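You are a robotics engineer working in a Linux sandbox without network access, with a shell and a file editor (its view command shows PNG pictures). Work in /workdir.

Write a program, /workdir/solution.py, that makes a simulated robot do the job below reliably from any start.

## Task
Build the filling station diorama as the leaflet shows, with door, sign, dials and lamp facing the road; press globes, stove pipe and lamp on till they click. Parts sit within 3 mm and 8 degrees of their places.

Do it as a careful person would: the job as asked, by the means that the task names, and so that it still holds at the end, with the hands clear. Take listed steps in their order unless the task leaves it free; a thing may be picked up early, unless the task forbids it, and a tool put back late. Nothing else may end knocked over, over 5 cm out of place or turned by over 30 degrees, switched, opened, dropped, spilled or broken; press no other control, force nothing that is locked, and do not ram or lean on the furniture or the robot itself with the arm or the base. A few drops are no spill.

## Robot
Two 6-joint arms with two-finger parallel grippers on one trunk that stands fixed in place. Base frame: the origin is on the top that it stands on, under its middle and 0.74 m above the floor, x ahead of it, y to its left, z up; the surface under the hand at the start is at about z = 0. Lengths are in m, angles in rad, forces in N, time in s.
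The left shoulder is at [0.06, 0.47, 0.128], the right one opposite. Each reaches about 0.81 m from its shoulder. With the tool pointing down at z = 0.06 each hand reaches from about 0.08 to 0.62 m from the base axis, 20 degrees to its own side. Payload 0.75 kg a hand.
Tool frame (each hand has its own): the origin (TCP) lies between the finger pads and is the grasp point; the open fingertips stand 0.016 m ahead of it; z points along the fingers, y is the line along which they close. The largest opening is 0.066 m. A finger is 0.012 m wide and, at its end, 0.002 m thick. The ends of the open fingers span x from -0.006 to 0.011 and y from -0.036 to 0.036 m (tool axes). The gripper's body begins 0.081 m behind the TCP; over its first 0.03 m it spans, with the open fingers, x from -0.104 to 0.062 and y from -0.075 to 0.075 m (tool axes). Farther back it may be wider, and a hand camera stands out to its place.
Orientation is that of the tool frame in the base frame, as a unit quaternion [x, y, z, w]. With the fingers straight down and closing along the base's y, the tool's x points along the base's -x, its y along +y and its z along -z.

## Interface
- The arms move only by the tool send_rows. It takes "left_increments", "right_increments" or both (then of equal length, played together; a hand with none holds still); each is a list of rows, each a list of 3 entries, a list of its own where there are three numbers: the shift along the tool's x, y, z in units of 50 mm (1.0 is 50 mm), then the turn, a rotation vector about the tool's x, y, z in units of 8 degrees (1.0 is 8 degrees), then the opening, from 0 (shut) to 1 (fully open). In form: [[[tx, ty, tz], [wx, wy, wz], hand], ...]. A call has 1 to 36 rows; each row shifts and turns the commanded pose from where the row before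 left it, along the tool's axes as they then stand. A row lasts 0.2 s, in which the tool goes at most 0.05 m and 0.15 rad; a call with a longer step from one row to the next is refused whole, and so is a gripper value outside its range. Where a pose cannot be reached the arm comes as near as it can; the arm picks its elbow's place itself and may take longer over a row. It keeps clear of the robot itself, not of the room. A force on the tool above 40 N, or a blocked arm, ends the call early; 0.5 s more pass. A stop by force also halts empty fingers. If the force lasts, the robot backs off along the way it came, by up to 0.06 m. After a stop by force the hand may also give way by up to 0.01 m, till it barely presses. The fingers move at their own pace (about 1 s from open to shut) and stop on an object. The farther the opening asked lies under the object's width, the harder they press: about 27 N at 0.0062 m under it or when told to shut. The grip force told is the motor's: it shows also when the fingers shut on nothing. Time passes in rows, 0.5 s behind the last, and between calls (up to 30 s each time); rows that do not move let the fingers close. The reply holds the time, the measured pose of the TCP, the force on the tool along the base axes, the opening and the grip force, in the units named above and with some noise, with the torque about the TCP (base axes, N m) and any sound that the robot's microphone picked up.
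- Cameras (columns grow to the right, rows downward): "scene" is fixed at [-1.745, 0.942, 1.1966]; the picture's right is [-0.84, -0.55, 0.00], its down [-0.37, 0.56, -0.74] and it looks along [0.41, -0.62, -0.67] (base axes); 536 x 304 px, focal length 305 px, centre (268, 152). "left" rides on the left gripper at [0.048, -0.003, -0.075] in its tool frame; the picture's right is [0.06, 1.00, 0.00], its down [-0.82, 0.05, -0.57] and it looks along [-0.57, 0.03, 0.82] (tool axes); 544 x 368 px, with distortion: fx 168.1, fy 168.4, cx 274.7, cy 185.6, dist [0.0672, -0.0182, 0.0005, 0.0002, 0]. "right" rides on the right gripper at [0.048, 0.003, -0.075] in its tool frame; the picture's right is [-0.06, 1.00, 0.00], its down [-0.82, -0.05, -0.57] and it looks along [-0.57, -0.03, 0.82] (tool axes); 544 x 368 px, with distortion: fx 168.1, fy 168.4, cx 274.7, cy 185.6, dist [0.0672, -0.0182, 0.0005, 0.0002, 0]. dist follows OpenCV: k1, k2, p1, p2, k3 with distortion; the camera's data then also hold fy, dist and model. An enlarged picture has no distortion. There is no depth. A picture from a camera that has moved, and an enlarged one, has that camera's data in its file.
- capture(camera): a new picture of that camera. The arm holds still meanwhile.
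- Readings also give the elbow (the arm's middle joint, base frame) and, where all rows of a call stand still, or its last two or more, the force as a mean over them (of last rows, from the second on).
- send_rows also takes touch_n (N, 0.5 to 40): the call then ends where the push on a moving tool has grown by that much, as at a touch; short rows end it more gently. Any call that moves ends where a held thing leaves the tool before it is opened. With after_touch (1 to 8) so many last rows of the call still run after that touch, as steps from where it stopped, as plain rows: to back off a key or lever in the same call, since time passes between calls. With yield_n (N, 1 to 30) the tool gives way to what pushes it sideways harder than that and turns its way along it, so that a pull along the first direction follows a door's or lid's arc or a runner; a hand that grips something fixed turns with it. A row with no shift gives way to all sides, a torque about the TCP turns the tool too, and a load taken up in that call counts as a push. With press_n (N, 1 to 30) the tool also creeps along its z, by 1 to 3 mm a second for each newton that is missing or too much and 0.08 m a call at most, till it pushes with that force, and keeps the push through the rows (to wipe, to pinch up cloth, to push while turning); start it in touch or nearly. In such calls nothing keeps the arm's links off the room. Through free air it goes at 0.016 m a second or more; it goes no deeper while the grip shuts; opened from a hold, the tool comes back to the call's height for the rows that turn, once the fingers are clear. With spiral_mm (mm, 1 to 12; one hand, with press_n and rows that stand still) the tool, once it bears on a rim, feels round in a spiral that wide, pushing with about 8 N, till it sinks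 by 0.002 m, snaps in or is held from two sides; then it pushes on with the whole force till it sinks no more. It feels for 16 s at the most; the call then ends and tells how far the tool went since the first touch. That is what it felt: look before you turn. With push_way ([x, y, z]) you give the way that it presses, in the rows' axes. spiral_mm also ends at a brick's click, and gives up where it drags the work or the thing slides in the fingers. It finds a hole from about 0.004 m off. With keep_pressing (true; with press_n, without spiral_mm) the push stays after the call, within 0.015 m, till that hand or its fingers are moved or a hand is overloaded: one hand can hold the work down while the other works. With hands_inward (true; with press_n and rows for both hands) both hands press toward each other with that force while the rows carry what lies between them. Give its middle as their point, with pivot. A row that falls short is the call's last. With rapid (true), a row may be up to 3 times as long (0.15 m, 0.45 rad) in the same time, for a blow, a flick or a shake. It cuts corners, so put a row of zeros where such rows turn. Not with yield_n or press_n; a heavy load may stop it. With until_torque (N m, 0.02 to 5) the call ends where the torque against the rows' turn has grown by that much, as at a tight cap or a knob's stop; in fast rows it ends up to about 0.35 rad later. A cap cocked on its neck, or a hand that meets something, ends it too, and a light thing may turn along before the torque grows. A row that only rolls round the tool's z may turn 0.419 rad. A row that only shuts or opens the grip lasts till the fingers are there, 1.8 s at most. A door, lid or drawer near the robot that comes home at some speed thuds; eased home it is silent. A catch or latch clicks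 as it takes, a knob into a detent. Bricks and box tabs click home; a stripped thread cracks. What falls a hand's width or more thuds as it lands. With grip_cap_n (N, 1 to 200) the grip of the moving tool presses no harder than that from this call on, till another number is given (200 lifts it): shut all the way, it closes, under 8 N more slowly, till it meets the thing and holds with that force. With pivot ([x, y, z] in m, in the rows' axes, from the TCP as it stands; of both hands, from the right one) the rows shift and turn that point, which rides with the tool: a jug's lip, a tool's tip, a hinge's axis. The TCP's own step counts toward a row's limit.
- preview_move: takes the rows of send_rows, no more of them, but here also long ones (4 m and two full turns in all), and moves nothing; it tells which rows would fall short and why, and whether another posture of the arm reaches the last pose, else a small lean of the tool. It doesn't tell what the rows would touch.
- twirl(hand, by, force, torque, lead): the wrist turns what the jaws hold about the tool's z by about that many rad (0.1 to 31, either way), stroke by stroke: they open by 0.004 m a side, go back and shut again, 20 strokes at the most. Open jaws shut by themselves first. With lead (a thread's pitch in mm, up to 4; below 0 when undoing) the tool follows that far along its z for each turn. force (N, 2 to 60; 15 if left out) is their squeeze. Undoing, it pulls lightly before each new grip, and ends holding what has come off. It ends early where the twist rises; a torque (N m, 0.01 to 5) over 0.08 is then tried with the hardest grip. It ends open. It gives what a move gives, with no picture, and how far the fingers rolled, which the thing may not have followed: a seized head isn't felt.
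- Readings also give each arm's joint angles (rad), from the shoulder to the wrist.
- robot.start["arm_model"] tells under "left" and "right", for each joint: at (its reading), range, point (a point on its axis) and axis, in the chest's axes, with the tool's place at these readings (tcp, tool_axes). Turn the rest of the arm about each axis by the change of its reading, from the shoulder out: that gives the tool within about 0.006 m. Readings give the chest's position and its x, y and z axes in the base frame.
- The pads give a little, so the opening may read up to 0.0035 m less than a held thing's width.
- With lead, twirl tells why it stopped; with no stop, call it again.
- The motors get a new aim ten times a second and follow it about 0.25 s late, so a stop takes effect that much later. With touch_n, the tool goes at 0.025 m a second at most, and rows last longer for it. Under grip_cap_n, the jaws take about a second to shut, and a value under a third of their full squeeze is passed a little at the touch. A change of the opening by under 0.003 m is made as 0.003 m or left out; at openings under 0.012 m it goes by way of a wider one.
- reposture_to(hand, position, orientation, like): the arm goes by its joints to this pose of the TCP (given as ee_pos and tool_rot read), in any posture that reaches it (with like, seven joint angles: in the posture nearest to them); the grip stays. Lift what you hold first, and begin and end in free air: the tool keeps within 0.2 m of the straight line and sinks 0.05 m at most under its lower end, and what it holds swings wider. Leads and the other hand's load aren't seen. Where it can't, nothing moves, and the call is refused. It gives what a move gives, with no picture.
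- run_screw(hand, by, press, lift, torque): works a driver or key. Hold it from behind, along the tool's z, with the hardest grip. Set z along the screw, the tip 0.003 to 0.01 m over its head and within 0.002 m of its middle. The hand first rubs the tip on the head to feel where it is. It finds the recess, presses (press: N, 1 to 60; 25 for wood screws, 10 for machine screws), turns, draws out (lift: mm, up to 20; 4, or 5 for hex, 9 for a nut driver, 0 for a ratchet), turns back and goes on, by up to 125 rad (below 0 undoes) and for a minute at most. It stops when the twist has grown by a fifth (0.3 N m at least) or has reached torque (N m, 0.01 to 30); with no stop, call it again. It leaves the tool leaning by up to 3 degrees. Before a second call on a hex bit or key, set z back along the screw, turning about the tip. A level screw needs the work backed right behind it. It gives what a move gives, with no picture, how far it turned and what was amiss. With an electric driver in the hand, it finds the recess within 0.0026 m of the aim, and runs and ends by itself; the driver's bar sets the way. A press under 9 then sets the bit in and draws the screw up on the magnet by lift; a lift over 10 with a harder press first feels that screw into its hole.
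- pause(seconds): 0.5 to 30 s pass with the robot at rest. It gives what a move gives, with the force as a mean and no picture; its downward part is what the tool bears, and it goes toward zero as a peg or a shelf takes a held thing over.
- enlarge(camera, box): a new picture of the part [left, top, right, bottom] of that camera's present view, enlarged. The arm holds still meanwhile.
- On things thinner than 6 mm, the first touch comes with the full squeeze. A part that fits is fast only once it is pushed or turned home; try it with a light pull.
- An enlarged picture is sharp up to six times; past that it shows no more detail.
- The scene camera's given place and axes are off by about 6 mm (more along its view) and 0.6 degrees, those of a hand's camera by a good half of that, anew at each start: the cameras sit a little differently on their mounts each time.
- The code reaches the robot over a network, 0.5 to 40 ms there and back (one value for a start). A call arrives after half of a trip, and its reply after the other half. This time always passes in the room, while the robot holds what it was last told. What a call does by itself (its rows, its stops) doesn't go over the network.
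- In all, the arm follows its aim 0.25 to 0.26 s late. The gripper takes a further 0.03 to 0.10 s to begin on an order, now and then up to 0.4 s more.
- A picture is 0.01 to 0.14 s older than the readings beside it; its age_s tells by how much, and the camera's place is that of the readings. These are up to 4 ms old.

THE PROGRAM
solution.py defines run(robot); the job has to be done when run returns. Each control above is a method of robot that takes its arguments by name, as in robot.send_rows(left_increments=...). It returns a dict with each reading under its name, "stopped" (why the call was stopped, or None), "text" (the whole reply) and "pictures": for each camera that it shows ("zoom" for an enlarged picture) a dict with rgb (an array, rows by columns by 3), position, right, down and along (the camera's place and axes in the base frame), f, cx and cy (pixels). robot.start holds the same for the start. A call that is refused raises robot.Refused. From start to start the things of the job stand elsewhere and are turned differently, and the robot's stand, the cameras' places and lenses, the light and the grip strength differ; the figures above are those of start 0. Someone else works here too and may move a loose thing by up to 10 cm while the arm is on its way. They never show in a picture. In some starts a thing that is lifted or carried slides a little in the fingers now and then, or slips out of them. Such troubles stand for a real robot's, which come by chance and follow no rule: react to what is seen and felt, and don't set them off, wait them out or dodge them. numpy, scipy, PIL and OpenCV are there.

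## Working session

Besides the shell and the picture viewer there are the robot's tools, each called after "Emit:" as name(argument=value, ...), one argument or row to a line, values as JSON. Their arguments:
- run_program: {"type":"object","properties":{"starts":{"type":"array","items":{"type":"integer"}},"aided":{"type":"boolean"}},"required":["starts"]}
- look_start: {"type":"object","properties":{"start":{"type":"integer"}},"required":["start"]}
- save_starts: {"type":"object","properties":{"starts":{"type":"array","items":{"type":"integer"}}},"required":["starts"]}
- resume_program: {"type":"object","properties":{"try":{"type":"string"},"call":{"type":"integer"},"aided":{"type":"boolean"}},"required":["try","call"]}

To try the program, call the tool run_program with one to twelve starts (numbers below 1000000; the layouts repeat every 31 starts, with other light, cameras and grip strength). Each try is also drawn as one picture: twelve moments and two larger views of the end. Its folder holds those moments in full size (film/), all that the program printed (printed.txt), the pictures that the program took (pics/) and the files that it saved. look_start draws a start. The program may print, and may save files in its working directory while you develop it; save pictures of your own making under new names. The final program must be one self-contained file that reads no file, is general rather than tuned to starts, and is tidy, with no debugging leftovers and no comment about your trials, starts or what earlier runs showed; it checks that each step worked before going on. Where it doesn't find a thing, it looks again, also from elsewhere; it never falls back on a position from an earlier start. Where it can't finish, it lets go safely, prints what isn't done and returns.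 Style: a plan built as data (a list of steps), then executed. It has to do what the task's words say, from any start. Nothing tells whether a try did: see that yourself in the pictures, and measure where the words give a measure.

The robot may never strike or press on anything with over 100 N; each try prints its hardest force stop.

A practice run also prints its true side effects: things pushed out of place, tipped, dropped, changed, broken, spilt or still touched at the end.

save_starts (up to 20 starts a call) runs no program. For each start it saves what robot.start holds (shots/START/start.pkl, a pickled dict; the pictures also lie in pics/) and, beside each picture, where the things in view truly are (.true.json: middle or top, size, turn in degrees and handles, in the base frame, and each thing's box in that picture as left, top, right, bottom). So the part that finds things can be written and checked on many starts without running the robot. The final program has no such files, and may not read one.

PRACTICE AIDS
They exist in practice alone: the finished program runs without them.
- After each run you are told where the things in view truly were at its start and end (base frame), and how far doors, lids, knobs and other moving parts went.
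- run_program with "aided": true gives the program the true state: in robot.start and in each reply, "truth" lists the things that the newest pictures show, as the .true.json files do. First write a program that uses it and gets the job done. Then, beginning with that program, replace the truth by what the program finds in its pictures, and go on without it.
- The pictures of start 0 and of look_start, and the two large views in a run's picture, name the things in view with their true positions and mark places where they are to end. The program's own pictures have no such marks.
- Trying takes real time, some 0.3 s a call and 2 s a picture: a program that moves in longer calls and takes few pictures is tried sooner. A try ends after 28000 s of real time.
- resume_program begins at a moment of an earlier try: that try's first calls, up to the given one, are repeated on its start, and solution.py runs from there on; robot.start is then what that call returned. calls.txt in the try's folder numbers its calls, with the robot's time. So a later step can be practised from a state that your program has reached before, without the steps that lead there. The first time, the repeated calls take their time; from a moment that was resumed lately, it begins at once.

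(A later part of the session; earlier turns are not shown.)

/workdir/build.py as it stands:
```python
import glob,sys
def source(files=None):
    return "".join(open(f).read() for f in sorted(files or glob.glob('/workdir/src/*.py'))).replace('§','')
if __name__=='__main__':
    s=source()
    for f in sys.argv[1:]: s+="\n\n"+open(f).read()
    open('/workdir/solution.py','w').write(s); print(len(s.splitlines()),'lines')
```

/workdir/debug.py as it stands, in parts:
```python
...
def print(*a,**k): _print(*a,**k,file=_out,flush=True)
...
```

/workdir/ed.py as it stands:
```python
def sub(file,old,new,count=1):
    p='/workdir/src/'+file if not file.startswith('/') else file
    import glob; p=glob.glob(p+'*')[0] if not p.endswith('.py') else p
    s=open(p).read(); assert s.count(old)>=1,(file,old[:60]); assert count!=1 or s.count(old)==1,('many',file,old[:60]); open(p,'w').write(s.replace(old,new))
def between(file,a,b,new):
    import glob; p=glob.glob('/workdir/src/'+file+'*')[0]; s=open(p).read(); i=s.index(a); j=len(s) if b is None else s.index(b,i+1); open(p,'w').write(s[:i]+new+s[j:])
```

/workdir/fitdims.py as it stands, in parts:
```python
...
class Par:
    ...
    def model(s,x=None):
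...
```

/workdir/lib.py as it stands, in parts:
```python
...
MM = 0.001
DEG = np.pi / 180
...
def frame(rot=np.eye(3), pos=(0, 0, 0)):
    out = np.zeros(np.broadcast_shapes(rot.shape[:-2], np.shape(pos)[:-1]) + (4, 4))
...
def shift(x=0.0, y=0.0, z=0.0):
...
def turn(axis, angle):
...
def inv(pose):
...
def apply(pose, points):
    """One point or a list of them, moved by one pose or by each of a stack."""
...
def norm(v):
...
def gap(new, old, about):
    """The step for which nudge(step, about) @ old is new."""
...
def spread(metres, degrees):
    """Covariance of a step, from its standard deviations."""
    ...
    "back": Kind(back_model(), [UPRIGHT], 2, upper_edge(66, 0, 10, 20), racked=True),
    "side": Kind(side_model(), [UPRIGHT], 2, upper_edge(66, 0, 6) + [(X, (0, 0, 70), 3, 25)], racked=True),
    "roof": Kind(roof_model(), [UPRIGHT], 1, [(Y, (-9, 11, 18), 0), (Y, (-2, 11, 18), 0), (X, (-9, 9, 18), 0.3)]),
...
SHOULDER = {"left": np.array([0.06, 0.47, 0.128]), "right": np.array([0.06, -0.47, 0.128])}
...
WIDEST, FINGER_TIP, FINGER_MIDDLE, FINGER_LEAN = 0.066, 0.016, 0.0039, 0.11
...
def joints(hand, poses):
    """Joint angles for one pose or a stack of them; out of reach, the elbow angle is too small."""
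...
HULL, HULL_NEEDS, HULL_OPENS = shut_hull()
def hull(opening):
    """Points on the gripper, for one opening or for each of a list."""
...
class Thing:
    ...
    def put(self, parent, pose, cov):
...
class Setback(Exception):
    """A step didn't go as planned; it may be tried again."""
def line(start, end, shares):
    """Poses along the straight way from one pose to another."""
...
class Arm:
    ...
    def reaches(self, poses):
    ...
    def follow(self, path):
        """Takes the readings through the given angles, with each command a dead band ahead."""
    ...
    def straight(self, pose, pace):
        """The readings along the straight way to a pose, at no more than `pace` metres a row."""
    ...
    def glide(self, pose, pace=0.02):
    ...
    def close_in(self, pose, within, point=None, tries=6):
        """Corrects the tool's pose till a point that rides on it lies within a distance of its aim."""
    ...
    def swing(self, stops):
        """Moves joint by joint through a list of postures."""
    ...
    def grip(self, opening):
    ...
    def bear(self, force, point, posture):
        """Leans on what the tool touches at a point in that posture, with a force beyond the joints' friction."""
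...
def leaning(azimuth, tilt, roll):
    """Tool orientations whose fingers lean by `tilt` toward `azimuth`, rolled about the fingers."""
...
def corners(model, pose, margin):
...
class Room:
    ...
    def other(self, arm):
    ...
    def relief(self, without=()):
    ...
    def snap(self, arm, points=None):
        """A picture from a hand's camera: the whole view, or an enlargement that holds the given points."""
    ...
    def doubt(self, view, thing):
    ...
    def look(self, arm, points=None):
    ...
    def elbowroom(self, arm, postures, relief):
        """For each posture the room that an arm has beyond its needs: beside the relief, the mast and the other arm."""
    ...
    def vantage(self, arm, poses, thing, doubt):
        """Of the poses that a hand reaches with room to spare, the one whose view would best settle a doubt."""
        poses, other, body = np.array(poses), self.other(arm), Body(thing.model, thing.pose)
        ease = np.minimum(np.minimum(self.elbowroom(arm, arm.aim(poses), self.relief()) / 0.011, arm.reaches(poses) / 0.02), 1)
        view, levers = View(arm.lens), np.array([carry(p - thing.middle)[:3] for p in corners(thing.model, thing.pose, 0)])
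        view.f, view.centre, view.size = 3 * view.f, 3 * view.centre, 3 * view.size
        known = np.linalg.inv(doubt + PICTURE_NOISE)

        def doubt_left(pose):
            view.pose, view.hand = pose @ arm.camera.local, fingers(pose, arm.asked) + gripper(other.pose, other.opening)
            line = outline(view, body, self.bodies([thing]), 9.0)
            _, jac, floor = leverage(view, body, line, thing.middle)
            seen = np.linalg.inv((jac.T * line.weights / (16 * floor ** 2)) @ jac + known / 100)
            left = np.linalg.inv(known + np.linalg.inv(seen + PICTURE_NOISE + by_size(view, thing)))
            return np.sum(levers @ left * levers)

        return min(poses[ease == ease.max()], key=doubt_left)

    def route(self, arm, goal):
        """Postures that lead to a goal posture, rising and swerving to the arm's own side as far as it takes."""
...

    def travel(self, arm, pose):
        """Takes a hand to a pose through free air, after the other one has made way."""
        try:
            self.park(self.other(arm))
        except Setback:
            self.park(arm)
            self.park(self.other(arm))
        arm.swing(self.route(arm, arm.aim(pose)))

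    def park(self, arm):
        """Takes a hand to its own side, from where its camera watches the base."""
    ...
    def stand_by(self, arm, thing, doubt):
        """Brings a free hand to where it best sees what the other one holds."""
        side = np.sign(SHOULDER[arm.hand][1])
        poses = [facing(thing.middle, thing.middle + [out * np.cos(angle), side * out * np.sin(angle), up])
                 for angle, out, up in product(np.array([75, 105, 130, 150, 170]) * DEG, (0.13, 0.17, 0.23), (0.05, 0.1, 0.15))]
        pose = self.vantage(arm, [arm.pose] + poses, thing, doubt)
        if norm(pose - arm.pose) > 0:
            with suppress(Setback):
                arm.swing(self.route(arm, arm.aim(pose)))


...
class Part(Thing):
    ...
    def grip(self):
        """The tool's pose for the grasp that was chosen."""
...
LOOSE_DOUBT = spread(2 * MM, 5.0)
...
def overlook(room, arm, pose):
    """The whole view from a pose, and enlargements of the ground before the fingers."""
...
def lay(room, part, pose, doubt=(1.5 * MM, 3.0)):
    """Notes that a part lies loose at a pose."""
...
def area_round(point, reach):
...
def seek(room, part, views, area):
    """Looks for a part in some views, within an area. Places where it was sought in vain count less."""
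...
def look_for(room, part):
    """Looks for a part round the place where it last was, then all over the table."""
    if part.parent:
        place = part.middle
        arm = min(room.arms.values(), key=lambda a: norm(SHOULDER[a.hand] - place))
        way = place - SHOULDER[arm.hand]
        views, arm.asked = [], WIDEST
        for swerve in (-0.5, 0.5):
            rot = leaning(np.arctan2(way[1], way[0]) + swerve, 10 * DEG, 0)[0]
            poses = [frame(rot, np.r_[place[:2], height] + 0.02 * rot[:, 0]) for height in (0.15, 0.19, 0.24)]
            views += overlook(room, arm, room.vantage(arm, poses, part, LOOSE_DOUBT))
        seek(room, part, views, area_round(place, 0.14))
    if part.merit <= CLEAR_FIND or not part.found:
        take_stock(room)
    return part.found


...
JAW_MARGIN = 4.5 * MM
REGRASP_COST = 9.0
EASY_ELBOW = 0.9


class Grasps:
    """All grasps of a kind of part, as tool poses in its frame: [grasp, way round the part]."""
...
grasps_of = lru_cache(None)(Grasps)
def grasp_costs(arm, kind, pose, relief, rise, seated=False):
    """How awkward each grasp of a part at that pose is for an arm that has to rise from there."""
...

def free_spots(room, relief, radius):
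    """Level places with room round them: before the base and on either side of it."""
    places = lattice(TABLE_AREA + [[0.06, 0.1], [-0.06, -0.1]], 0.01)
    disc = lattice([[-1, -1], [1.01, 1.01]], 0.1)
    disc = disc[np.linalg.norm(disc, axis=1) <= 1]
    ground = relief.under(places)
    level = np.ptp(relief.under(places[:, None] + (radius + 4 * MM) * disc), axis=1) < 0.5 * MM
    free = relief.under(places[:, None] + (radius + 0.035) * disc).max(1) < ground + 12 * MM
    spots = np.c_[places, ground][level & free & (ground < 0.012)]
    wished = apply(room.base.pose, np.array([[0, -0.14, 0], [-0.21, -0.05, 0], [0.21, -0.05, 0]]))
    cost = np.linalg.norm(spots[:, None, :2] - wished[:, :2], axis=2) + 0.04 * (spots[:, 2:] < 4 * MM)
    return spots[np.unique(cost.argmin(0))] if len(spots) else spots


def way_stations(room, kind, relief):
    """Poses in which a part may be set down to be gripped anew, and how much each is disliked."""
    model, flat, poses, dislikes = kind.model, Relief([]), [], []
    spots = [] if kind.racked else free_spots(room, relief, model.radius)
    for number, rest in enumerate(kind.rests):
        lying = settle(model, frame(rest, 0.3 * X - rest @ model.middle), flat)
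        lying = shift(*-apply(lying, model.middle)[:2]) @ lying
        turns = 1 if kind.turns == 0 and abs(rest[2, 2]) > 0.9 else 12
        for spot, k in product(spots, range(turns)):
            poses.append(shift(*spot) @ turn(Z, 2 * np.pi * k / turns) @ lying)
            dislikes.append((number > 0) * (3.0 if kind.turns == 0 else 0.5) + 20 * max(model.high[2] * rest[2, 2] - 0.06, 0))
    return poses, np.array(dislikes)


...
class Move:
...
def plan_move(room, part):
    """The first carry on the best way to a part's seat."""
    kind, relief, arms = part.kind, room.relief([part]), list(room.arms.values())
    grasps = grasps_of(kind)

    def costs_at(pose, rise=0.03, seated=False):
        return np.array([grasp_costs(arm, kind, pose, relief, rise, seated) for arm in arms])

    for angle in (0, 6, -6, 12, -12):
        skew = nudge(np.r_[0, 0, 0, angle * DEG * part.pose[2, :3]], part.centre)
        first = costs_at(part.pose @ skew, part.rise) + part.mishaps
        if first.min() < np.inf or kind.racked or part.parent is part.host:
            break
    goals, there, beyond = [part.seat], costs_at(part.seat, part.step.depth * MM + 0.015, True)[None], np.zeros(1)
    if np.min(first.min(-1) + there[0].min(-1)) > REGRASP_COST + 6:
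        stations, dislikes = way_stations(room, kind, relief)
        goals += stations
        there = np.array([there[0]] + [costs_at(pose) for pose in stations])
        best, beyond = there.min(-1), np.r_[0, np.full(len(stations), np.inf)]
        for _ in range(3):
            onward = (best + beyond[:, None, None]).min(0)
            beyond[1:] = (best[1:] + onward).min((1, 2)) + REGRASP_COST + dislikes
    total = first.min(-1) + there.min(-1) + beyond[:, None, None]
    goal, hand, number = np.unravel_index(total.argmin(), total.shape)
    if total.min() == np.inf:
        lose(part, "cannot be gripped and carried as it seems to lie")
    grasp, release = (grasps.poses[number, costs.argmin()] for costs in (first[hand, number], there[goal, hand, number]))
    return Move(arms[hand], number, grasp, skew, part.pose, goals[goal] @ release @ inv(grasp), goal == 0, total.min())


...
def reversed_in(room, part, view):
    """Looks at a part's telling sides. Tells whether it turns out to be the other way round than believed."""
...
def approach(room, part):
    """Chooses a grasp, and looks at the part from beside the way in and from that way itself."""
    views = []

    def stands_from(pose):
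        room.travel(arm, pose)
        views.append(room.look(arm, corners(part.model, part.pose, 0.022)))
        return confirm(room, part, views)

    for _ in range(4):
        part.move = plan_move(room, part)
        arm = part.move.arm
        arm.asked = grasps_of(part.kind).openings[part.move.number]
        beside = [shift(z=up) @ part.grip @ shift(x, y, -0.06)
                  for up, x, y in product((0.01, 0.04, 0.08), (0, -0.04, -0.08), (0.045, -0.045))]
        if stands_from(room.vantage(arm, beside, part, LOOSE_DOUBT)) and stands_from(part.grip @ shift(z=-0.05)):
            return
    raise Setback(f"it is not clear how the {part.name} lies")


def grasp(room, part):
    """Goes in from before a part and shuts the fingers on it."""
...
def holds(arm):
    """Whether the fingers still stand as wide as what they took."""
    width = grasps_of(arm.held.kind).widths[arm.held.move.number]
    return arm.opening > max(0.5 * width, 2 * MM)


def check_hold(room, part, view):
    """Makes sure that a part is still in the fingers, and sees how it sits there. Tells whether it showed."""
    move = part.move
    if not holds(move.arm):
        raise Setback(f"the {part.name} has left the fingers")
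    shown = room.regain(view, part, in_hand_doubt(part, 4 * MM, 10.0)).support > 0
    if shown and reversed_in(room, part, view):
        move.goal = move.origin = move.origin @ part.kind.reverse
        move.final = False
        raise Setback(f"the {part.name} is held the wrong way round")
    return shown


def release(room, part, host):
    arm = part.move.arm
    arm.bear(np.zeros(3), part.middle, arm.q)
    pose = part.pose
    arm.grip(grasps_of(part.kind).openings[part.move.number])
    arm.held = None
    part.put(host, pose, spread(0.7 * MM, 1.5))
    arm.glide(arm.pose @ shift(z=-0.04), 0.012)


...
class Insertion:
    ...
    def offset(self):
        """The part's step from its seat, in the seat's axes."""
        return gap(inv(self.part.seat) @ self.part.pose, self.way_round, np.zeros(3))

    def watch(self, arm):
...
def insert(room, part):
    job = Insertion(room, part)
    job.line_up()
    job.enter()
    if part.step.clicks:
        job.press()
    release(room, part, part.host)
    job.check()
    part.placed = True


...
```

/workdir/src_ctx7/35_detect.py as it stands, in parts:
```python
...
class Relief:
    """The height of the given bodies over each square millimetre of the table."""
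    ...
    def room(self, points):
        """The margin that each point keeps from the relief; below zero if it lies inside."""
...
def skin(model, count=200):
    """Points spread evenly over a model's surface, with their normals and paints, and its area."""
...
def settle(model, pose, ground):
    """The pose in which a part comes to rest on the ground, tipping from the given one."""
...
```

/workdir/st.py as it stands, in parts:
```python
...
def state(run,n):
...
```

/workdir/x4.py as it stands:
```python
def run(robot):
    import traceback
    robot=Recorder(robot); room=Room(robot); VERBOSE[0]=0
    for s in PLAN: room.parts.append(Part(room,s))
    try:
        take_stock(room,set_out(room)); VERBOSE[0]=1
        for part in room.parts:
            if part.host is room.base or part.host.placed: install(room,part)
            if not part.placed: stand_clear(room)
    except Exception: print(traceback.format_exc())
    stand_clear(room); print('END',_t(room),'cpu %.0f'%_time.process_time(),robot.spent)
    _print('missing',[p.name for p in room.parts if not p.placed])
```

```bash
cd /workdir && cp -r src src_ctx8 && cat ed.py && grep -h "0.0 -> [01]\.\|0.0 -> -" runs/01[5-9]_*/dbg.txt runs/020_*/dbg.txt | head; grep -n -A32 "^class Relief" src/*.py | cut -d- -f3- ; grep -n -A22 "^def settle" src/*.py | cut -d- -f3-; sed -n 40,76p src/45_belief.py
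```

```text
def sub(file,old,new,count=1):
    p='/workdir/src/'+file if not file.startswith('/') else file
    import glob; p=glob.glob(p+'*')[0] if not p.endswith('.py') else p
    s=open(p).read(); assert s.count(old)>=1,(file,old[:60]); assert count!=1 or s.count(old)==1,('many',file,old[:60]); open(p,'w').write(s.replace(old,new))
def between(file,a,b,new):
    import glob; p=glob.glob('/workdir/src/'+file+'*')[0]; s=open(p).read(); i=s.index(a); j=len(s) if b is None else s.index(b,i+1); open(p,'w').write(s[:i]+new+s[j:])
  grip 1762 t2149 0.0 -> 0.0 F 26.1 moved [0. 0. 0. 0. 0. 0.]
src/35_detect.py:5:class Relief:
    """The height of the given bodies over each square millimetre of the table."""
    CORNER, SHAPE = np.array([-0.15, -0.8]), (1600, 900)
    MARGINS = np.array([0, 1, 2, 3, 5, 7, 9, 12, 16])

    def __init__(self, bodies):
        self.height = np.zeros(self.SHAPE, np.float32)
        tops = [(apply(b.pose, s.points), s.fillet) for b in bodies for s in b.model.firm]
        for points, fillet in sorted(tops, key=lambda top: top[0][:, 2].max() + top[1]):
            corners = (points[:, None, :2] + fillet * np.array([[1, 0], [0, 1], [-1, 0], [0, -1]])).reshape(-1, 2)
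            hull = cv2.convexHull(np.int32((corners - self.CORNER) / MM * 16))
            cv2.fillConvexPoly(self.height, hull, float(points[:, 2].max() + fillet), shift=4)

    def cells(self, points):
        x, y = (np.clip(((points[..., k] - self.CORNER[k]) / MM + 0.5).astype(int), 0, self.SHAPE[1 - k] - 1)
                for k in (0, 1))
        return y, x

    def under(self, points):
        return self.height[self.cells(points)]

    @cached_property
    def swollen(self):
        """The relief grown sideways by each of the margins, and upward by half as much."""
        grown, layers = self.height, []
        for margin in range(self.MARGINS[-1] + 1):
            if margin in self.MARGINS:
                layers.append(grown + np.float32(margin * MM / 2))
            grown = cv2.dilate(grown, cv2.getStructuringElement((cv2.MORPH_CROSS, cv2.MORPH_RECT)[margin % 2], (3, 3)))
        return np.stack(layers, -1)

    def room(self, points):
        """The margin that each point keeps from the relief; below zero if it lies inside."""
src/35_detect.py:63:def settle(model, pose, ground):
    """The pose in which a part comes to rest on the ground, tipping from the given one."""
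    points = np.concatenate([model.points, skin(model)[0]])
    pad = np.r_[model.pad, np.zeros(len(points) - len(model.pad))]
    centre = skin(model)[0].mean(0)
    for span in (4, 4, 4, 4, 1.5, 0.5):
        tilts = np.array([(a, b, 0) for a, b in product(np.linspace(-span, span, 5) * DEG, repeat=2)])
        rots = Rotation.from_rotvec(tilts).as_matrix() @ pose[:3, :3]
        middle = apply(pose, centre)
        world = (points - centre) @ rots.transpose(0, 2, 1) + middle
        lift = (ground.under(world) + pad - world[..., 2]).max(1)
        best = np.argmin(lift + 0.3 * MM * np.linalg.norm(tilts, axis=1))
        pose = frame(rots[best], middle + lift[best] * Z - rots[best] @ centre)
    return pose


# ---------------------------------------------------------------- finding loose parts

class Clues:
    """What a view says for and against something standing in front of the known bodies."""
    STEP = 2

    def __init__(self, view, known):


class Thing:
    """Something rigid that rides on a parent, or stands in the room. Its error is a step in the parent's axes."""

    def __init__(self, belief, model, parent=None, pose=np.eye(4), cov=np.zeros((6, 6))):
        self.belief, self.model = belief, model
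        self.centre = np.zeros(3) if model is None else model.middle
        self.block = belief.enrol(self, cov)
        self.put(parent, pose, cov)

    def put(self, parent, pose, cov):
        self.parent, self.local = parent, pose if parent is None else inv(parent.pose) @ pose
        self.belief.reset(self.block, cov)

    def loosen(self, cov):
        self.belief.cov[self.block, self.block] += cov

    def correct(self, step):
        self.local = nudge(step, apply(self.local, self.centre)) @ self.local

    @property
    def pose(self):
        return self.local if self.parent is None else self.parent.pose @ self.local

    @property
    def middle(self):
        return apply(self.pose, self.centre)

    def motion(self):
        """The thing's step about the room's origin per unit of each error."""
        if self.parent is None:
            jac, axes = np.zeros((6, len(self.belief.cov))), np.eye(3)
        else:
            jac, axes = self.parent.motion(), self.parent.pose[:3, :3]
        jac[:, self.block] = carry(-self.middle) @ block_diag(axes, axes)
        return jac
```

```bash
cd /workdir && sed -n 36,62p src/35_detect.py; grep -n "def gap" -A8 src/10_geom.py; grep -n "def nudge" -A6 src/10_geom.py;  grep -n "def keep_out_model" -A16 src/20_models.py; grep -n "def globe_model" -A10 src/20_models.py; grep -n "def lamp_model" -A14 src/20_models.py
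```

```text
    def room(self, points):
        """The margin that each point keeps from the relief; below zero if it lies inside."""
        clear = np.sum(points[..., 2:] > self.swollen[self.cells(points)], -1)
        return np.r_[-1, self.MARGINS][clear] * MM


@lru_cache(None)
def skin(model, count=200):
    """Points spread evenly over a model's surface, with their normals and paints, and its area."""
    rng = np.random.default_rng(0)
    body, hits, shadow = Body(model, np.eye(4)), [], []
    for way in unit(np.array([w for w in product((-1.0, 0.0, 1.0), repeat=3) if any(w)])):
        across = np.linalg.svd(way[None])[2][1:]
        eye = model.middle + 2.0 * way
        rays = unit(rng.uniform(-1, 1, (1500, 2)) @ across * model.radius - 2.0 * way)
        dist, paint, normal, owner = cast([body], eye, rays)
        hits.append(np.c_[eye + dist[:, None] * rays, normal, paint][owner == 0])
        shadow.append(np.mean(owner == 0) * 4 * model.radius ** 2)
    hits = rng.permutation(np.concatenate(hits))[:12 * count]
    chosen, far = [0], np.full(len(hits), np.inf)
    while len(chosen) < count:
        far = np.minimum(far, np.sum((hits[:, :3] - hits[chosen[-1], :3]) ** 2, 1))
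        chosen.append(int(far.argmax()))
    hits = hits[chosen]
    return hits[:, :3], hits[:, 3:6], hits[:, 6].astype(int), 4 * np.mean(shadow)


51:def gap(new, old, about):
52-    """The step for which nudge(step, about) @ old is new."""
53-    move = new @ inv(old)
54-    return np.r_[apply(move, about) - about, rotvec(move)]
55-
56-
57-def carry(offset):
58-    """Turns a small step about one point into the same step about a point `offset` from it."""
59-    out = np.eye(6)
45:def nudge(step, about):
46-    """The motion that shifts the point `about` by step[:3] and turns by step[3:] around it."""
47-    rot = spin(step[3:])
48-    return frame(rot, about + step[:3] - rot @ about)
49-
50-
51-def gap(new, old, about):
176:def keep_out_model():
177-    """The space behind the board in which the leaflet leans, and the walls."""
178-    steps = [box(232, (170 + 30 * k, 420), (-9, 45 + 50 * k), "other") for k in range(6)]
179-    return Model(steps + [box(900, (335, 420), (-9, 600), "other"), box((620, 700), 600, (-9, 600), "other")])
180-
181-
182-def trunk_model():
183-    """The mast at the origin, and the plinths of the two arms."""
184-    tiers = [(0, 0, 65, 100), (0, 0, 32, 700)] + [(60, y, r, h) for y in (-470, 470) for r, h in ((112, 20), (78, 80), (60, 170))]
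185-    return Model([lathe([(r, 0), (r, h)], "other", (x, y, 0)) for x, y, r, h in tiers])
165:def globe_model():
166-    neck, z = 6.74§, 7.91§
167-    ball = [(neck, z), (9.02§, 12.17§), (10.08§, 16.00§), (9.51§, 20.84§), (6.71§, 24.71§), (2.45§, 26.55§), (0.3, 26.76§)]
168-    return Model([lathe([(6.71§, 0), (neck, z)], "white"), lathe(ball, "white", crease=80),
169-                  decal("-z", 0, disc(0, 0, 3.2), "grey")])
170-
171-
172-def rack_model(length):
173-    return Model([box(length / 2, (s * 3§, s * 8§), (0, 10§), "wood", 0.5) for s in (-1, 1)])
174-
175-
152:def lamp_model():
153-    foot, stem, pole, z0, z1, z2 = 7.91§, 6.43§, 3.01§, 14.63§, 42.21§, 92.06§
154-    reach, top, z3, z4 = -20.08§, 103.95§, 97.12§, 90.06§
155-    arm = [(0, 0, z2), (0, 0, 99.75§), (0, -4.62§, top), (0, -17.94§, 103.99§), (0, reach, 101.86§), (0, reach, z3)]
156-    return Model([lathe([(foot, 0), (foot, 10.12§), (stem, z0)], "green", crease=60),
157-                  lathe([(stem, z0), (stem, 38.18§), (pole, z1)], "green", crease=60),
158-                  lathe([(pole, z1), (pole, z2)], "green", sides=16),
159-                  lathe([(8.97§, z4), (9.08§, 90.87§), (2.82§, z3)], "green", (0, reach, 0)),
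160-                  lathe([(1.38§, 86.32§), (3.33§, 87.13§), (4.16§, z4)], "white", (0, reach, 0), 12),
161-                  decal("-z", 0, disc(0, 0, 3.68§), "black")]
162-                 + [rod(a, b, 1.89§, "green") for a, b in zip(arm, arm[1:])])
163-
164-
165-def globe_model():
166-    neck, z = 6.74§, 7.91§
```

```bash
cd /workdir && cat > e1.py <<'E'
from ed import *
# ---- way stations
sub('65','''EASY_ELBOW = 0.9
''','''EASY_ELBOW = 0.9
NEAR_SPOTS = [(0, -0.14), (-0.21, -0.05), (0.21, -0.05)]
FAR_SPOTS = [(side * x, y) for side in (-1, 1) for x, y in ((0.12, -0.2), (0.28, -0.16), (0.3, 0.1), (0.44, 0.02))]
''')
sub('65','''def free_spots(room, relief, radius):
    """Level places with room round them: before the base and on either side of it."""''','''def free_spots(room, relief, radius, wishes):
    """Level places with room round them, near to some that are given in the base's axes."""''')
sub('65','''apply(room.base.pose, np.array([[0, -0.14, 0], [-0.21, -0.05, 0], [0.21, -0.05, 0]]))''','''apply(room.base.pose, np.array([(x, y, 0) for x, y in wishes]))''')
sub('65','def way_stations(room, kind, relief):','def way_stations(room, kind, relief, wishes):')
sub('65','spots = [] if kind.racked else free_spots(room, relief, model.radius)','spots = free_spots(room, relief, model.radius, wishes) if wishes and not kind.racked else []')
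between('65','    goals, there, beyond = [part.seat]','    goal, hand, number = np.unravel','''    at_seat = costs_at(part.seat, part.step.depth * MM + 0.015, True)
    for wishes, good_enough in ([], REGRASP_COST + 6), (NEAR_SPOTS, 6 * REGRASP_COST), (NEAR_SPOTS + FAR_SPOTS, np.inf):
        stations, dislikes = way_stations(room, kind, relief, wishes)
        goals, there = [part.seat] + stations, np.array([at_seat] + [costs_at(pose) for pose in stations])
        best, beyond = there.min(-1), np.r_[0, np.full(len(stations), np.inf)]
        for _ in range(3):
            onward = (best + beyond[:, None, None]).min(0)
            beyond[1:] = (best[1:] + onward).min((1, 2)) + REGRASP_COST + dislikes
        total = first.min(-1) + best + beyond[:, None, None]
        if total.min() < good_enough or first.min() == np.inf:
            break
''')
# ---- holding
sub('70','''    """Whether the fingers still stand as wide as what they took."""
    width = grasps_of(arm.held.kind).widths[arm.held.move.number]
    return arm.opening > max(0.5 * width, 2 * MM)
''','''    """Whether the fingers still stand apart on what they took."""
    width = grasps_of(arm.held.kind).widths[arm.held.move.number]
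    return arm.opening > max(width / 2 - 2 * MM, 0.5 * MM)
''')
sub('70','''    if shown and reversed_in(room, part, view):
        move.goal = move.origin = move.origin @ part.kind.reverse
        move.final = False
''','''    if part.kind.turns == 0:
        untwist(part)
    if shown and reversed_in(room, part, view):
        move.goal = move.origin = move.origin @ part.kind.reverse
        move.grasp, move.final = inv(part.kind.reverse) @ move.grasp, False
''')
sub('70','''def check_hold(''','''def untwist(part):
    """A round part's turn about its own axis doesn't show: takes that to be as it was at the grasp."""
    slip = part.move.grasp @ part.local
    part.local = part.local @ turn(Z, -np.arctan2(slip[1, 0] - slip[0, 1], slip[0, 0] + slip[1, 1]))


def check_hold(''')
between('70','def release(',None,'''def release(room, part, host, pose):
    """Lets a part go, which is then to rest at a pose, and draws the fingers away from it."""
    arm = part.move.arm
    arm.bear(np.zeros(3), part.middle, arm.q)
    arm.grip(grasps_of(part.kind).openings[part.move.number])
    arm.held = None
    part.put(host, pose, spread(0.7 * MM, 1.5))
    if arm.opening < arm.asked - 4 * MM:
        arm.glide(shift(z=0.012) @ arm.pose, 0.005)
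    arm.glide(arm.pose @ shift(z=-0.04), 0.012)


def landing(room, part):
    """The tool's pose for setting a part down. It makes up for a slide in the fingers as far as there is room."""
    move, points = part.move, skin(part.model)[0]
    exact = move.goal @ inv(part.local)
    if part.kind.racked:
        return exact
    tools = line(exact, move.goal @ move.grasp, [0, 0.3, 0.6, 1])
    tools[:, 2, 3] += apply(move.goal, points)[:, 2].min() - apply(tools @ part.local, points)[..., 2].min(1)
    tools = np.concatenate([shift(z=up * MM) @ tools for up in (0, 2, 4, 7, 11, 16)])
    spare = (room.relief().room(apply(tools, hull(move.arm.opening + 2 * JAW_MARGIN))) - 0.7 * HULL_NEEDS).min(1)
    return next(iter(tools[(spare >= 0) & (move.arm.reaches(tools) > -0.06)]), tools[-1])


def set_down(room, part):
    """Puts a part on the table, or back in its rack."""
    arm, rng = part.move.arm, np.random.default_rng(0)
    room.travel(arm, shift(z=0.025) @ landing(room, part))
    room.look(arm)
    with suppress(Setback):
        check_hold(room, part, room.snap(arm, corners(part.model, part.pose, 0.012)))
    tool = landing(room, part)
    for attempt in range(6):
        aim = shift(*rng.normal(size=2) * attempt * 0.2 * MM) @ tool
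        arm.close_in(shift(z=4 * MM + 0.01 * part.kind.racked) @ aim, 0.7 * MM)
        arm.follow(arm.straight(shift(z=-1.5 * MM) @ aim, 0.002))
        if not part.kind.racked or arm.pose[2, 3] < tool[2, 3] + 5 * MM:
            break
    release(room, part, room.board, part.pose)
    lay(room, part, settle(part.model, part.pose, Relief([room.board, room.base])))
''')
sub('70','''        if stands_from(room.vantage(arm, beside, part, LOOSE_DOUBT)) and stands_from(part.grip @ shift(z=-0.05)):
''','''        if all(map(stands_from, room.vantage(arm, beside, part, LOOSE_DOUBT))) and stands_from(part.grip @ shift(z=-0.05)):
''')
sub('75','release(room, part, part.host)','release(room, part, part.host, part.seat)')
sub('75','''        return gap(inv(self.part.seat) @ self.part.pose, self.way_round, np.zeros(3))
''','''        return gap(inv(self.part.seat) @ self.part.pose, self.way_round, np.zeros(3)) * [1, 1, 1, 1, 1, self.part.kind.turns > 0]
''')
sub('25','(X, (0, 0, 70), 3, 25)','(X, (0, 0, 70), 3, 32)')
# ---- vantage / route guards
sub('55','''        """Of the poses that a hand reaches with room to spare, the one whose view would best settle a doubt."""''','''        """Of the poses that a hand reaches with room to spare, the one (if any) whose view would best settle a doubt."""''')
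sub('55','''arm.reaches(poses) / 0.02), 1)''','''arm.reaches(poses) / 0.05 + 0.6), 1)''')
sub('55','''        return min(poses[ease == ease.max()], key=doubt_left)''','''        return sorted(poses[ease >= max(ease.max(), 0)], key=doubt_left)[:1]''')
sub('55','''        pose = self.vantage(arm, [arm.pose] + poses, thing, doubt)
        if norm(pose - arm.pose) > 0:
            with suppress(Setback):
                arm.swing(self.route(arm, arm.aim(pose)))''','''        for pose in self.vantage(arm, [arm.pose] + poses, thing, doubt):
            if norm(pose - arm.pose) > 0:
                with suppress(Setback):
                    arm.swing(self.route(arm, arm.aim(pose)))''')
sub('55','''            self.park(self.other(arm))
        arm.swing(self.route(arm, arm.aim(pose)))''','''            self.park(self.other(arm))
        goal = arm.aim(pose)
        if arm.reaches(pose) < -0.12 or self.elbowroom(arm, goal[None], self.relief())[0] < -2.5 * MM:
            raise Setback(f"the {arm.hand} arm has no room where it is to go")
        arm.swing(self.route(arm, goal))''')
between('60','            rot = leaning(np.arctan2(way[1], way[0]) + swerve','        seek(room, part, views, area_round','''            rots = leaning(np.arctan2(way[1], way[0]) + swerve, np.array([25, 10, -10]) * DEG, 0)
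            poses = [frame(rot, np.r_[place[:2], height] + back * rot[:, 0])
                     for rot, back, height in product(rots, (0.02, -0.04), (0.17, 0.23))]
            for pose in room.vantage(arm, poses, part, LOOSE_DOUBT):
                views += overlook(room, arm, pose)
''')
E
python e1.py && grep -n "def search" -A32 src/35_detect.py
```

```text
310:def search(kind, clues, known, ground, area, count):
311-    """The best fit at each of the few most likely places in an area, best first."""
312-    finds = []
313-    for poses in guess(kind, clues, known, area, ground, count):
314-        near = best_clues(kind.model, poses[0], clues, 3)
315-        if near:
316-            firsts = sorted((examine(kind, pose, near[0], known, ground) for pose in poses), key=lambda f: -f.merit)
317-            rows = [[first] + [examine(kind, first.pose, c, known, ground) for c in near[1:]] for first in firsts[:3]]
318-            finds.append(max((Find(row[0].pose, *np.mean([(f.edges, f.colour) for f in row], 0)) for row in rows),
319-                             key=lambda f: f.merit))
320-    free = [f for f in finds if np.mean(clearance(known, apply(f.pose, skin(kind.model)[0])) < -2.5 * MM) < 0.08]
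321-    return sorted(free, key=lambda f: -f.merit)
322-
323-
324-# ---------------------------------------------------------------- telling look-alike sides apart
325-
326-def by_mark(kind, pose, view):
327-    """How much the end of a part that a view shows, with its ring or without, speaks for that pose."""
328-    sight = apply(inv(pose), view.eye) - kind.model.middle
329-    if abs(unit(sight)[2]) < 0.5 or view.f * MM / norm(sight) < 2:
330-        return 0.0
331-    face, angle = pose @ shift(z=kind.model.high[2] * (sight[2] > 0)), np.arange(36) * np.pi / 18
332-    circle = np.c_[np.cos(angle), np.sin(angle), 0 * angle]
333-    centres = np.insert(lattice([[-1, -1], [1.1, 1.1]], 0.2) * MM, 2, 0, axis=1)
334-
335-    def ridge(size):
336-        rings = (size + np.array([-0.5, 0, 0.5]) * MM)[:, None, None] * circle
337-        light = np.log(view.colours(view.project(apply(face, centres[:, None, None] + rings))[0]).sum(-1) + 20)
338-        bend = light[:, 0] - 2 * light[:, 1] + light[:, 2]
339-        return np.abs(bend.reshape(len(centres), 12, 3).mean(2)).mean(1).max()
340-
341-    contrast = ridge(kind.mark) / (ridge(1.5 * kind.mark) + 0.005)
342-    return -np.sign(sight[2]) * np.interp(contrast, [1.1, 1.4, 2.0], [-0.5, 0, 2.0])
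```

```bash
cd /workdir && cat > e2.py <<'E'
from ed import *
between('55','    def travel(','        goal = arm.aim(pose)','''    def make_way(self, arm):
        """Parks the other hand; this one first, if it stands in the way of that."""
        try:
            self.park(self.other(arm))
        except Setback:
            self.park(arm)
            self.park(self.other(arm))

    def travel(self, arm, pose):
        """Takes a hand to a pose through free air."""
        self.make_way(arm)
''')
sub('70','''        arm.asked = grasps_of(part.kind).openings[part.move.number]
''','''        room.make_way(arm)
        arm.asked = grasps_of(part.kind).openings[part.move.number]
''')
sub('60','''        views, arm.asked = [], WIDEST
''','''        room.make_way(arm)
        views, arm.asked = [], WIDEST
''')
sub('60','''        seek(room, part, views, area_round(place, 0.14))''','''        if views:
            seek(room, part, views, area_round(place, 0.14))''')
E
python e2.py && python build.py debug.py x4.py && cat lib.py | head -20; cat > t54.py <<'E'
from st import *
import time
room=state('020_33',37); p=next(p for p in room.parts if 'counter' in p.name)
t=time.time(); m=plan_move(room,p); print(m.cost,m.final,apply(m.goal,p.centre),time.time()-t)
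arm=room.arms['right']; p=next(p for p in room.parts if 'drum' in p.name)
for place in [(.187,-.328),(.15,-.38),(.12,-.25),(.2,-.5),(.3,-.3),(.5,-.3),(.2,-.05),(.15,0),(.55,-.1),(.55,-.5)]:
    lay(room,p,shift(*place,0.009)); place=p.middle; way=place-SHOULDER['right']; out=[]
    for swerve in (-.5,.5):
        rots = leaning(np.arctan2(way[1], way[0]) + swerve, np.array([25, 10, -10]) * DEG, 0)
        poses = [frame(rot, np.r_[place[:2], height] + back * rot[:, 0]) for rot, back, height in product(rots, (0.02, -0.04), (0.17, 0.23))]
        for T in room.vantage(arm,poses,p,LOOSE_DOUBT):
            l=apply(inv(T@arm.camera.local),place); out.append(('#%d'%[i for i,q in enumerate(poses) if norm(q-T)==0][0],'%.2f'%arm.reaches(T),(l[:2]/l[2]*168+[275,186]).round().tolist()))
    print(place[:2],out)
E
timeout 550 python -u t54.py
```

```text
2657 lines
"""Builds the filling station diorama with two arms and their hand cameras.

Every part is modelled as a few convex solids. The models are fitted to the edges in the hand
cameras' pictures: to find the parts, to measure how the arms truly stand, and to line a held part
up with its place. Grasps and regrasps are searched for with the arms' kinematics and a model of
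the gripper. The job itself is the list PLAN at the end of the file.
"""
from contextlib import suppress
from dataclasses import dataclass, replace
from functools import cached_property, lru_cache
from itertools import product
from typing import NamedTuple

import cv2
import numpy as np
from scipy.linalg import block_diag
from scipy.spatial.transform import Rotation

MM = 0.001
DEG = np.pi / 180
40.600633847031986 False [0.14   0.28   0.0095] 102.28556752204895
[ 0.187 -0.328] [('#6', '0.07', [270.0, 48.0]), ('#6', '0.06', [270.0, 48.0])]
[ 0.15 -0.38] [('#10', '0.10', [274.0, 103.0]), ('#10', '0.02', [274.0, 103.0])]
[ 0.12 -0.25] [('#10', '0.24', [274.0, 103.0]), ('#10', '0.16', [274.0, 103.0])]
[ 0.2 -0.5] [('#8', '0.01', [276.0, 151.0]), ('#10', '0.20', [274.0, 103.0])]
[ 0.3 -0.3] [('#6', '0.44', [270.0, 48.0]), ('#6', '0.44', [270.0, 48.0])]
[ 0.5 -0.3] [('#0', '0.67', [272.0, 77.0]), ('#6', '0.64', [270.0, 48.0])]
[ 0.2  -0.05] [('#0', '0.37', [272.0, 77.0]), ('#0', '0.48', [272.0, 77.0])]
[0.15 0.  ] [('#6', '0.51', [270.0, 48.0]), ('#6', '0.48', [270.0, 48.0])]
[ 0.55 -0.1 ] [('#1', '0.08', [271.0, 51.0])]
[ 0.55 -0.5 ] [('#0', '0.71', [272.0, 77.0]), ('#0', '0.73', [272.0, 77.0])]
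```

```bash
cd /workdir && cat > e3.py <<'E'
from ed import *
sub('60','''            rots = leaning(np.arctan2(way[1], way[0]) + swerve, np.array([25, 10, -10]) * DEG, 0)
            poses = [frame(rot, np.r_[place[:2], height] + back * rot[:, 0])
                     for rot, back, height in product(rots, (0.02, -0.04), (0.17, 0.23))]
''','''            rots = leaning(np.arctan2(way[1], way[0]) + swerve, np.array([25, 10, -10]) * DEG, 0)
            poses = [frame(rot, np.r_[place[:2], height] + back * rot[:, 0])
                     for rot, back in zip(rots, (0.06, 0.02, -0.04)) for height in (0.17, 0.23)]
''')
sub('65','''FAR_SPOTS = [(side * x, y) for side in (-1, 1) for x, y in ((0.12, -0.2), (0.28, -0.16), (0.3, 0.1), (0.44, 0.02))]''',
'''FAR_SPOTS = [(-0.06, -0.055)] + [(side * x, y) for side in (-1, 1) for x, y in ((0.14, -0.2), (0.3, 0.1), (0.44, 0.02))]''')
sub('65','(ground < 0.012)]','(ground < 0.03)]')
sub('65','''0.04 * (spots[:, 2:] < 4 * MM)''','''0.04 * (np.abs(spots[:, 2:] - room.board.pose[2, 3]) > 4 * MM)''')
sub('65','6 * REGRASP_COST','4 * REGRASP_COST')
E
python e3.py && python build.py debug.py x4.py && cat > t54.py <<'E'
from st import *
import time
room=state('020_33',37); p=next(p for p in room.parts if 'counter' in p.name)
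print(room.board.pose[:3,3]); rel=room.relief([p]); print(free_spots(room,rel,p.model.radius,NEAR_SPOTS),free_spots(room,rel,p.model.radius,NEAR_SPOTS+FAR_SPOTS))
for k in range(3):
    t=time.time(); m=plan_move(room,p); print(m.cost,m.final,apply(m.goal,p.centre),m.goal[2,:3],time.time()-t)
    if m.final: break
    lay(room,p,m.goal)
E
timeout 550 python -u t54.py
```

```text
2657 lines
[ 0.312  -0.0021  0.009 ]
[[ 0.31   -0.1     0.0251]
 [ 0.27    0.05    0.0251]
 [ 0.24    0.31    0.0087]] [[ 0.35   -0.45    0.    ]
 [ 0.5    -0.31    0.    ]
 [ 0.31   -0.1     0.0251]
 [ 0.27   -0.05    0.0251]
 [ 0.27    0.05    0.0251]
 [ 0.27    0.06    0.0251]
 [ 0.14    0.28    0.    ]
 [ 0.51    0.29    0.    ]
 [ 0.24    0.31    0.0087]
 [ 0.36    0.44    0.    ]]
40.600633847031986 False [0.14   0.28   0.0095] [0.     0.9992 0.0393] 178.18394446372986
22.47356441611351 False [0.27   0.05   0.0403] [ 0. -0.  1.] 49.87781095504761
4.32866433902892 True [0.3687 0.0614 0.0402] [ 0.0001 -0.0003  1.    ] 0.9928865432739258
```

```bash
cd /workdir && cat > t55.py <<'E'
from st import *
room=state('020_33',37); p=next(p for p in room.parts if 'counter' in p.name); rel=room.relief([p]); g=grasps_of(p.kind); arm=room.arms['left']
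st,_=way_stations(room,p.kind,rel,[(-.06,-.055)])
print(p.pose.round(3))
for s in st[12:24]:
    T=s@g.poses[1556,0]; c=grasp_costs(arm,p.kind,s,rel,.03)
    h=apply(T,hull(g.openings[1556])); r=rel.room(h)-HULL_NEEDS
    print(s[2].round(3),'az %.0f tilt %.0f'%(np.degrees(np.arctan2(T[1,2],T[0,2])),np.degrees(np.arccos(-T[2,2]))),'reach %.2f'%arm.reaches(T),'room %.1f'%(r.min()*1e3),hull(0)[r.argmin()]*1e3,c[1556],joints('left',T).round(2))
print(joints('left',p.pose@g.poses[1556,0]))
E
timeout 550 python -u t55.py
```

```text
[[-0.998  0.005 -0.063  0.192]
 [-0.063 -0.039  0.997  0.397]
 [ 0.003  0.999  0.039  0.009]
 [ 0.     0.     0.     1.   ]]
[0.    0.999 0.039 0.034] az -90 tilt 44 reach 0.11 room -3.0 [  0.   34.  -60.5] [inf inf] [-0.9   0.24  2.14 -1.34  0.46  1.83]
[0.    0.999 0.039 0.034] az -60 tilt 44 reach -0.23 room 5.0 [ 9.4 -0.  16. ] [inf inf] [-1.12  0.18  2.22  2.19  0.06 -2.25]
[0.    0.999 0.039 0.034] az -30 tilt 44 reach 0.27 room 5.0 [ 9.4 -0.  16. ] [4.831   inf] [-1.33  0.26  2.1   1.26  0.56 -1.85]
[0.    0.999 0.039 0.034] az -0 tilt 44 reach 0.32 room 5.0 [ 9.4 -0.  16. ] [4.8596    inf] [-1.42  0.43  1.81  0.95  1.01 -1.99]
[0.    0.999 0.039 0.034] az 30 tilt 44 reach 0.36 room 5.0 [ 9.4 -0.  16. ] [4.7871    inf] [-1.4   0.64  1.43  0.72  1.44 -2.16]
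[0.    0.999 0.039 0.034] az 60 tilt 44 reach 0.27 room 5.0 [ 9.4 -0.  16. ] [4.8463    inf] [-1.32  0.87  1.    0.53  1.84 -2.38]
[0.    0.999 0.039 0.034] az 90 tilt 44 reach -0.11 room -5.0 [-14.  -34.  -60.5] [inf inf] [-1.21  1.11  0.52  0.32  2.22 -2.68]
[0.    0.999 0.039 0.034] az 120 tilt 44 reach -0.30 room -8.0 [ 11.3333 -39.     -76.    ] [inf inf] [-1.09  1.27  0.2  -0.04  2.44  3.08]
[0.    0.999 0.039 0.034] az 150 tilt 44 reach 0.01 room -7.0 [ 25.   0. -79.] [inf inf] [-0.96  1.06  0.62 -0.36  2.15  2.61]
[0.    0.999 0.039 0.034] az 180 tilt 44 reach 0.37 room -8.0 [ 11.3333  39.     -76.    ] [inf inf] [-0.86  0.82  1.09 -0.57  1.77  2.33]
[0.    0.999 0.039 0.034] az -150 tilt 44 reach 0.59 room -8.0 [ 32.  -19.5 -76. ] [inf inf] [-0.79  0.6   1.51 -0.76  1.36  2.13]
[0.    0.999 0.039 0.034] az -120 tilt 44 reach 0.58 room -6.0 [ 32.  39. -76.] [inf inf] [-0.79  0.4   1.87 -1.    0.93  1.96]
[-0.9647  0.1063  2.4858  0.3851  1.2681 -2.8525]
```

```bash
cd /workdir && python - <<'E'
from ed import *
sub('65','4 * REGRASP_COST','6 * REGRASP_COST')
E
python build.py debug.py x4.py && python -m pyflakes solution.py 2>/dev/null | head
```

```text
2657 lines
```

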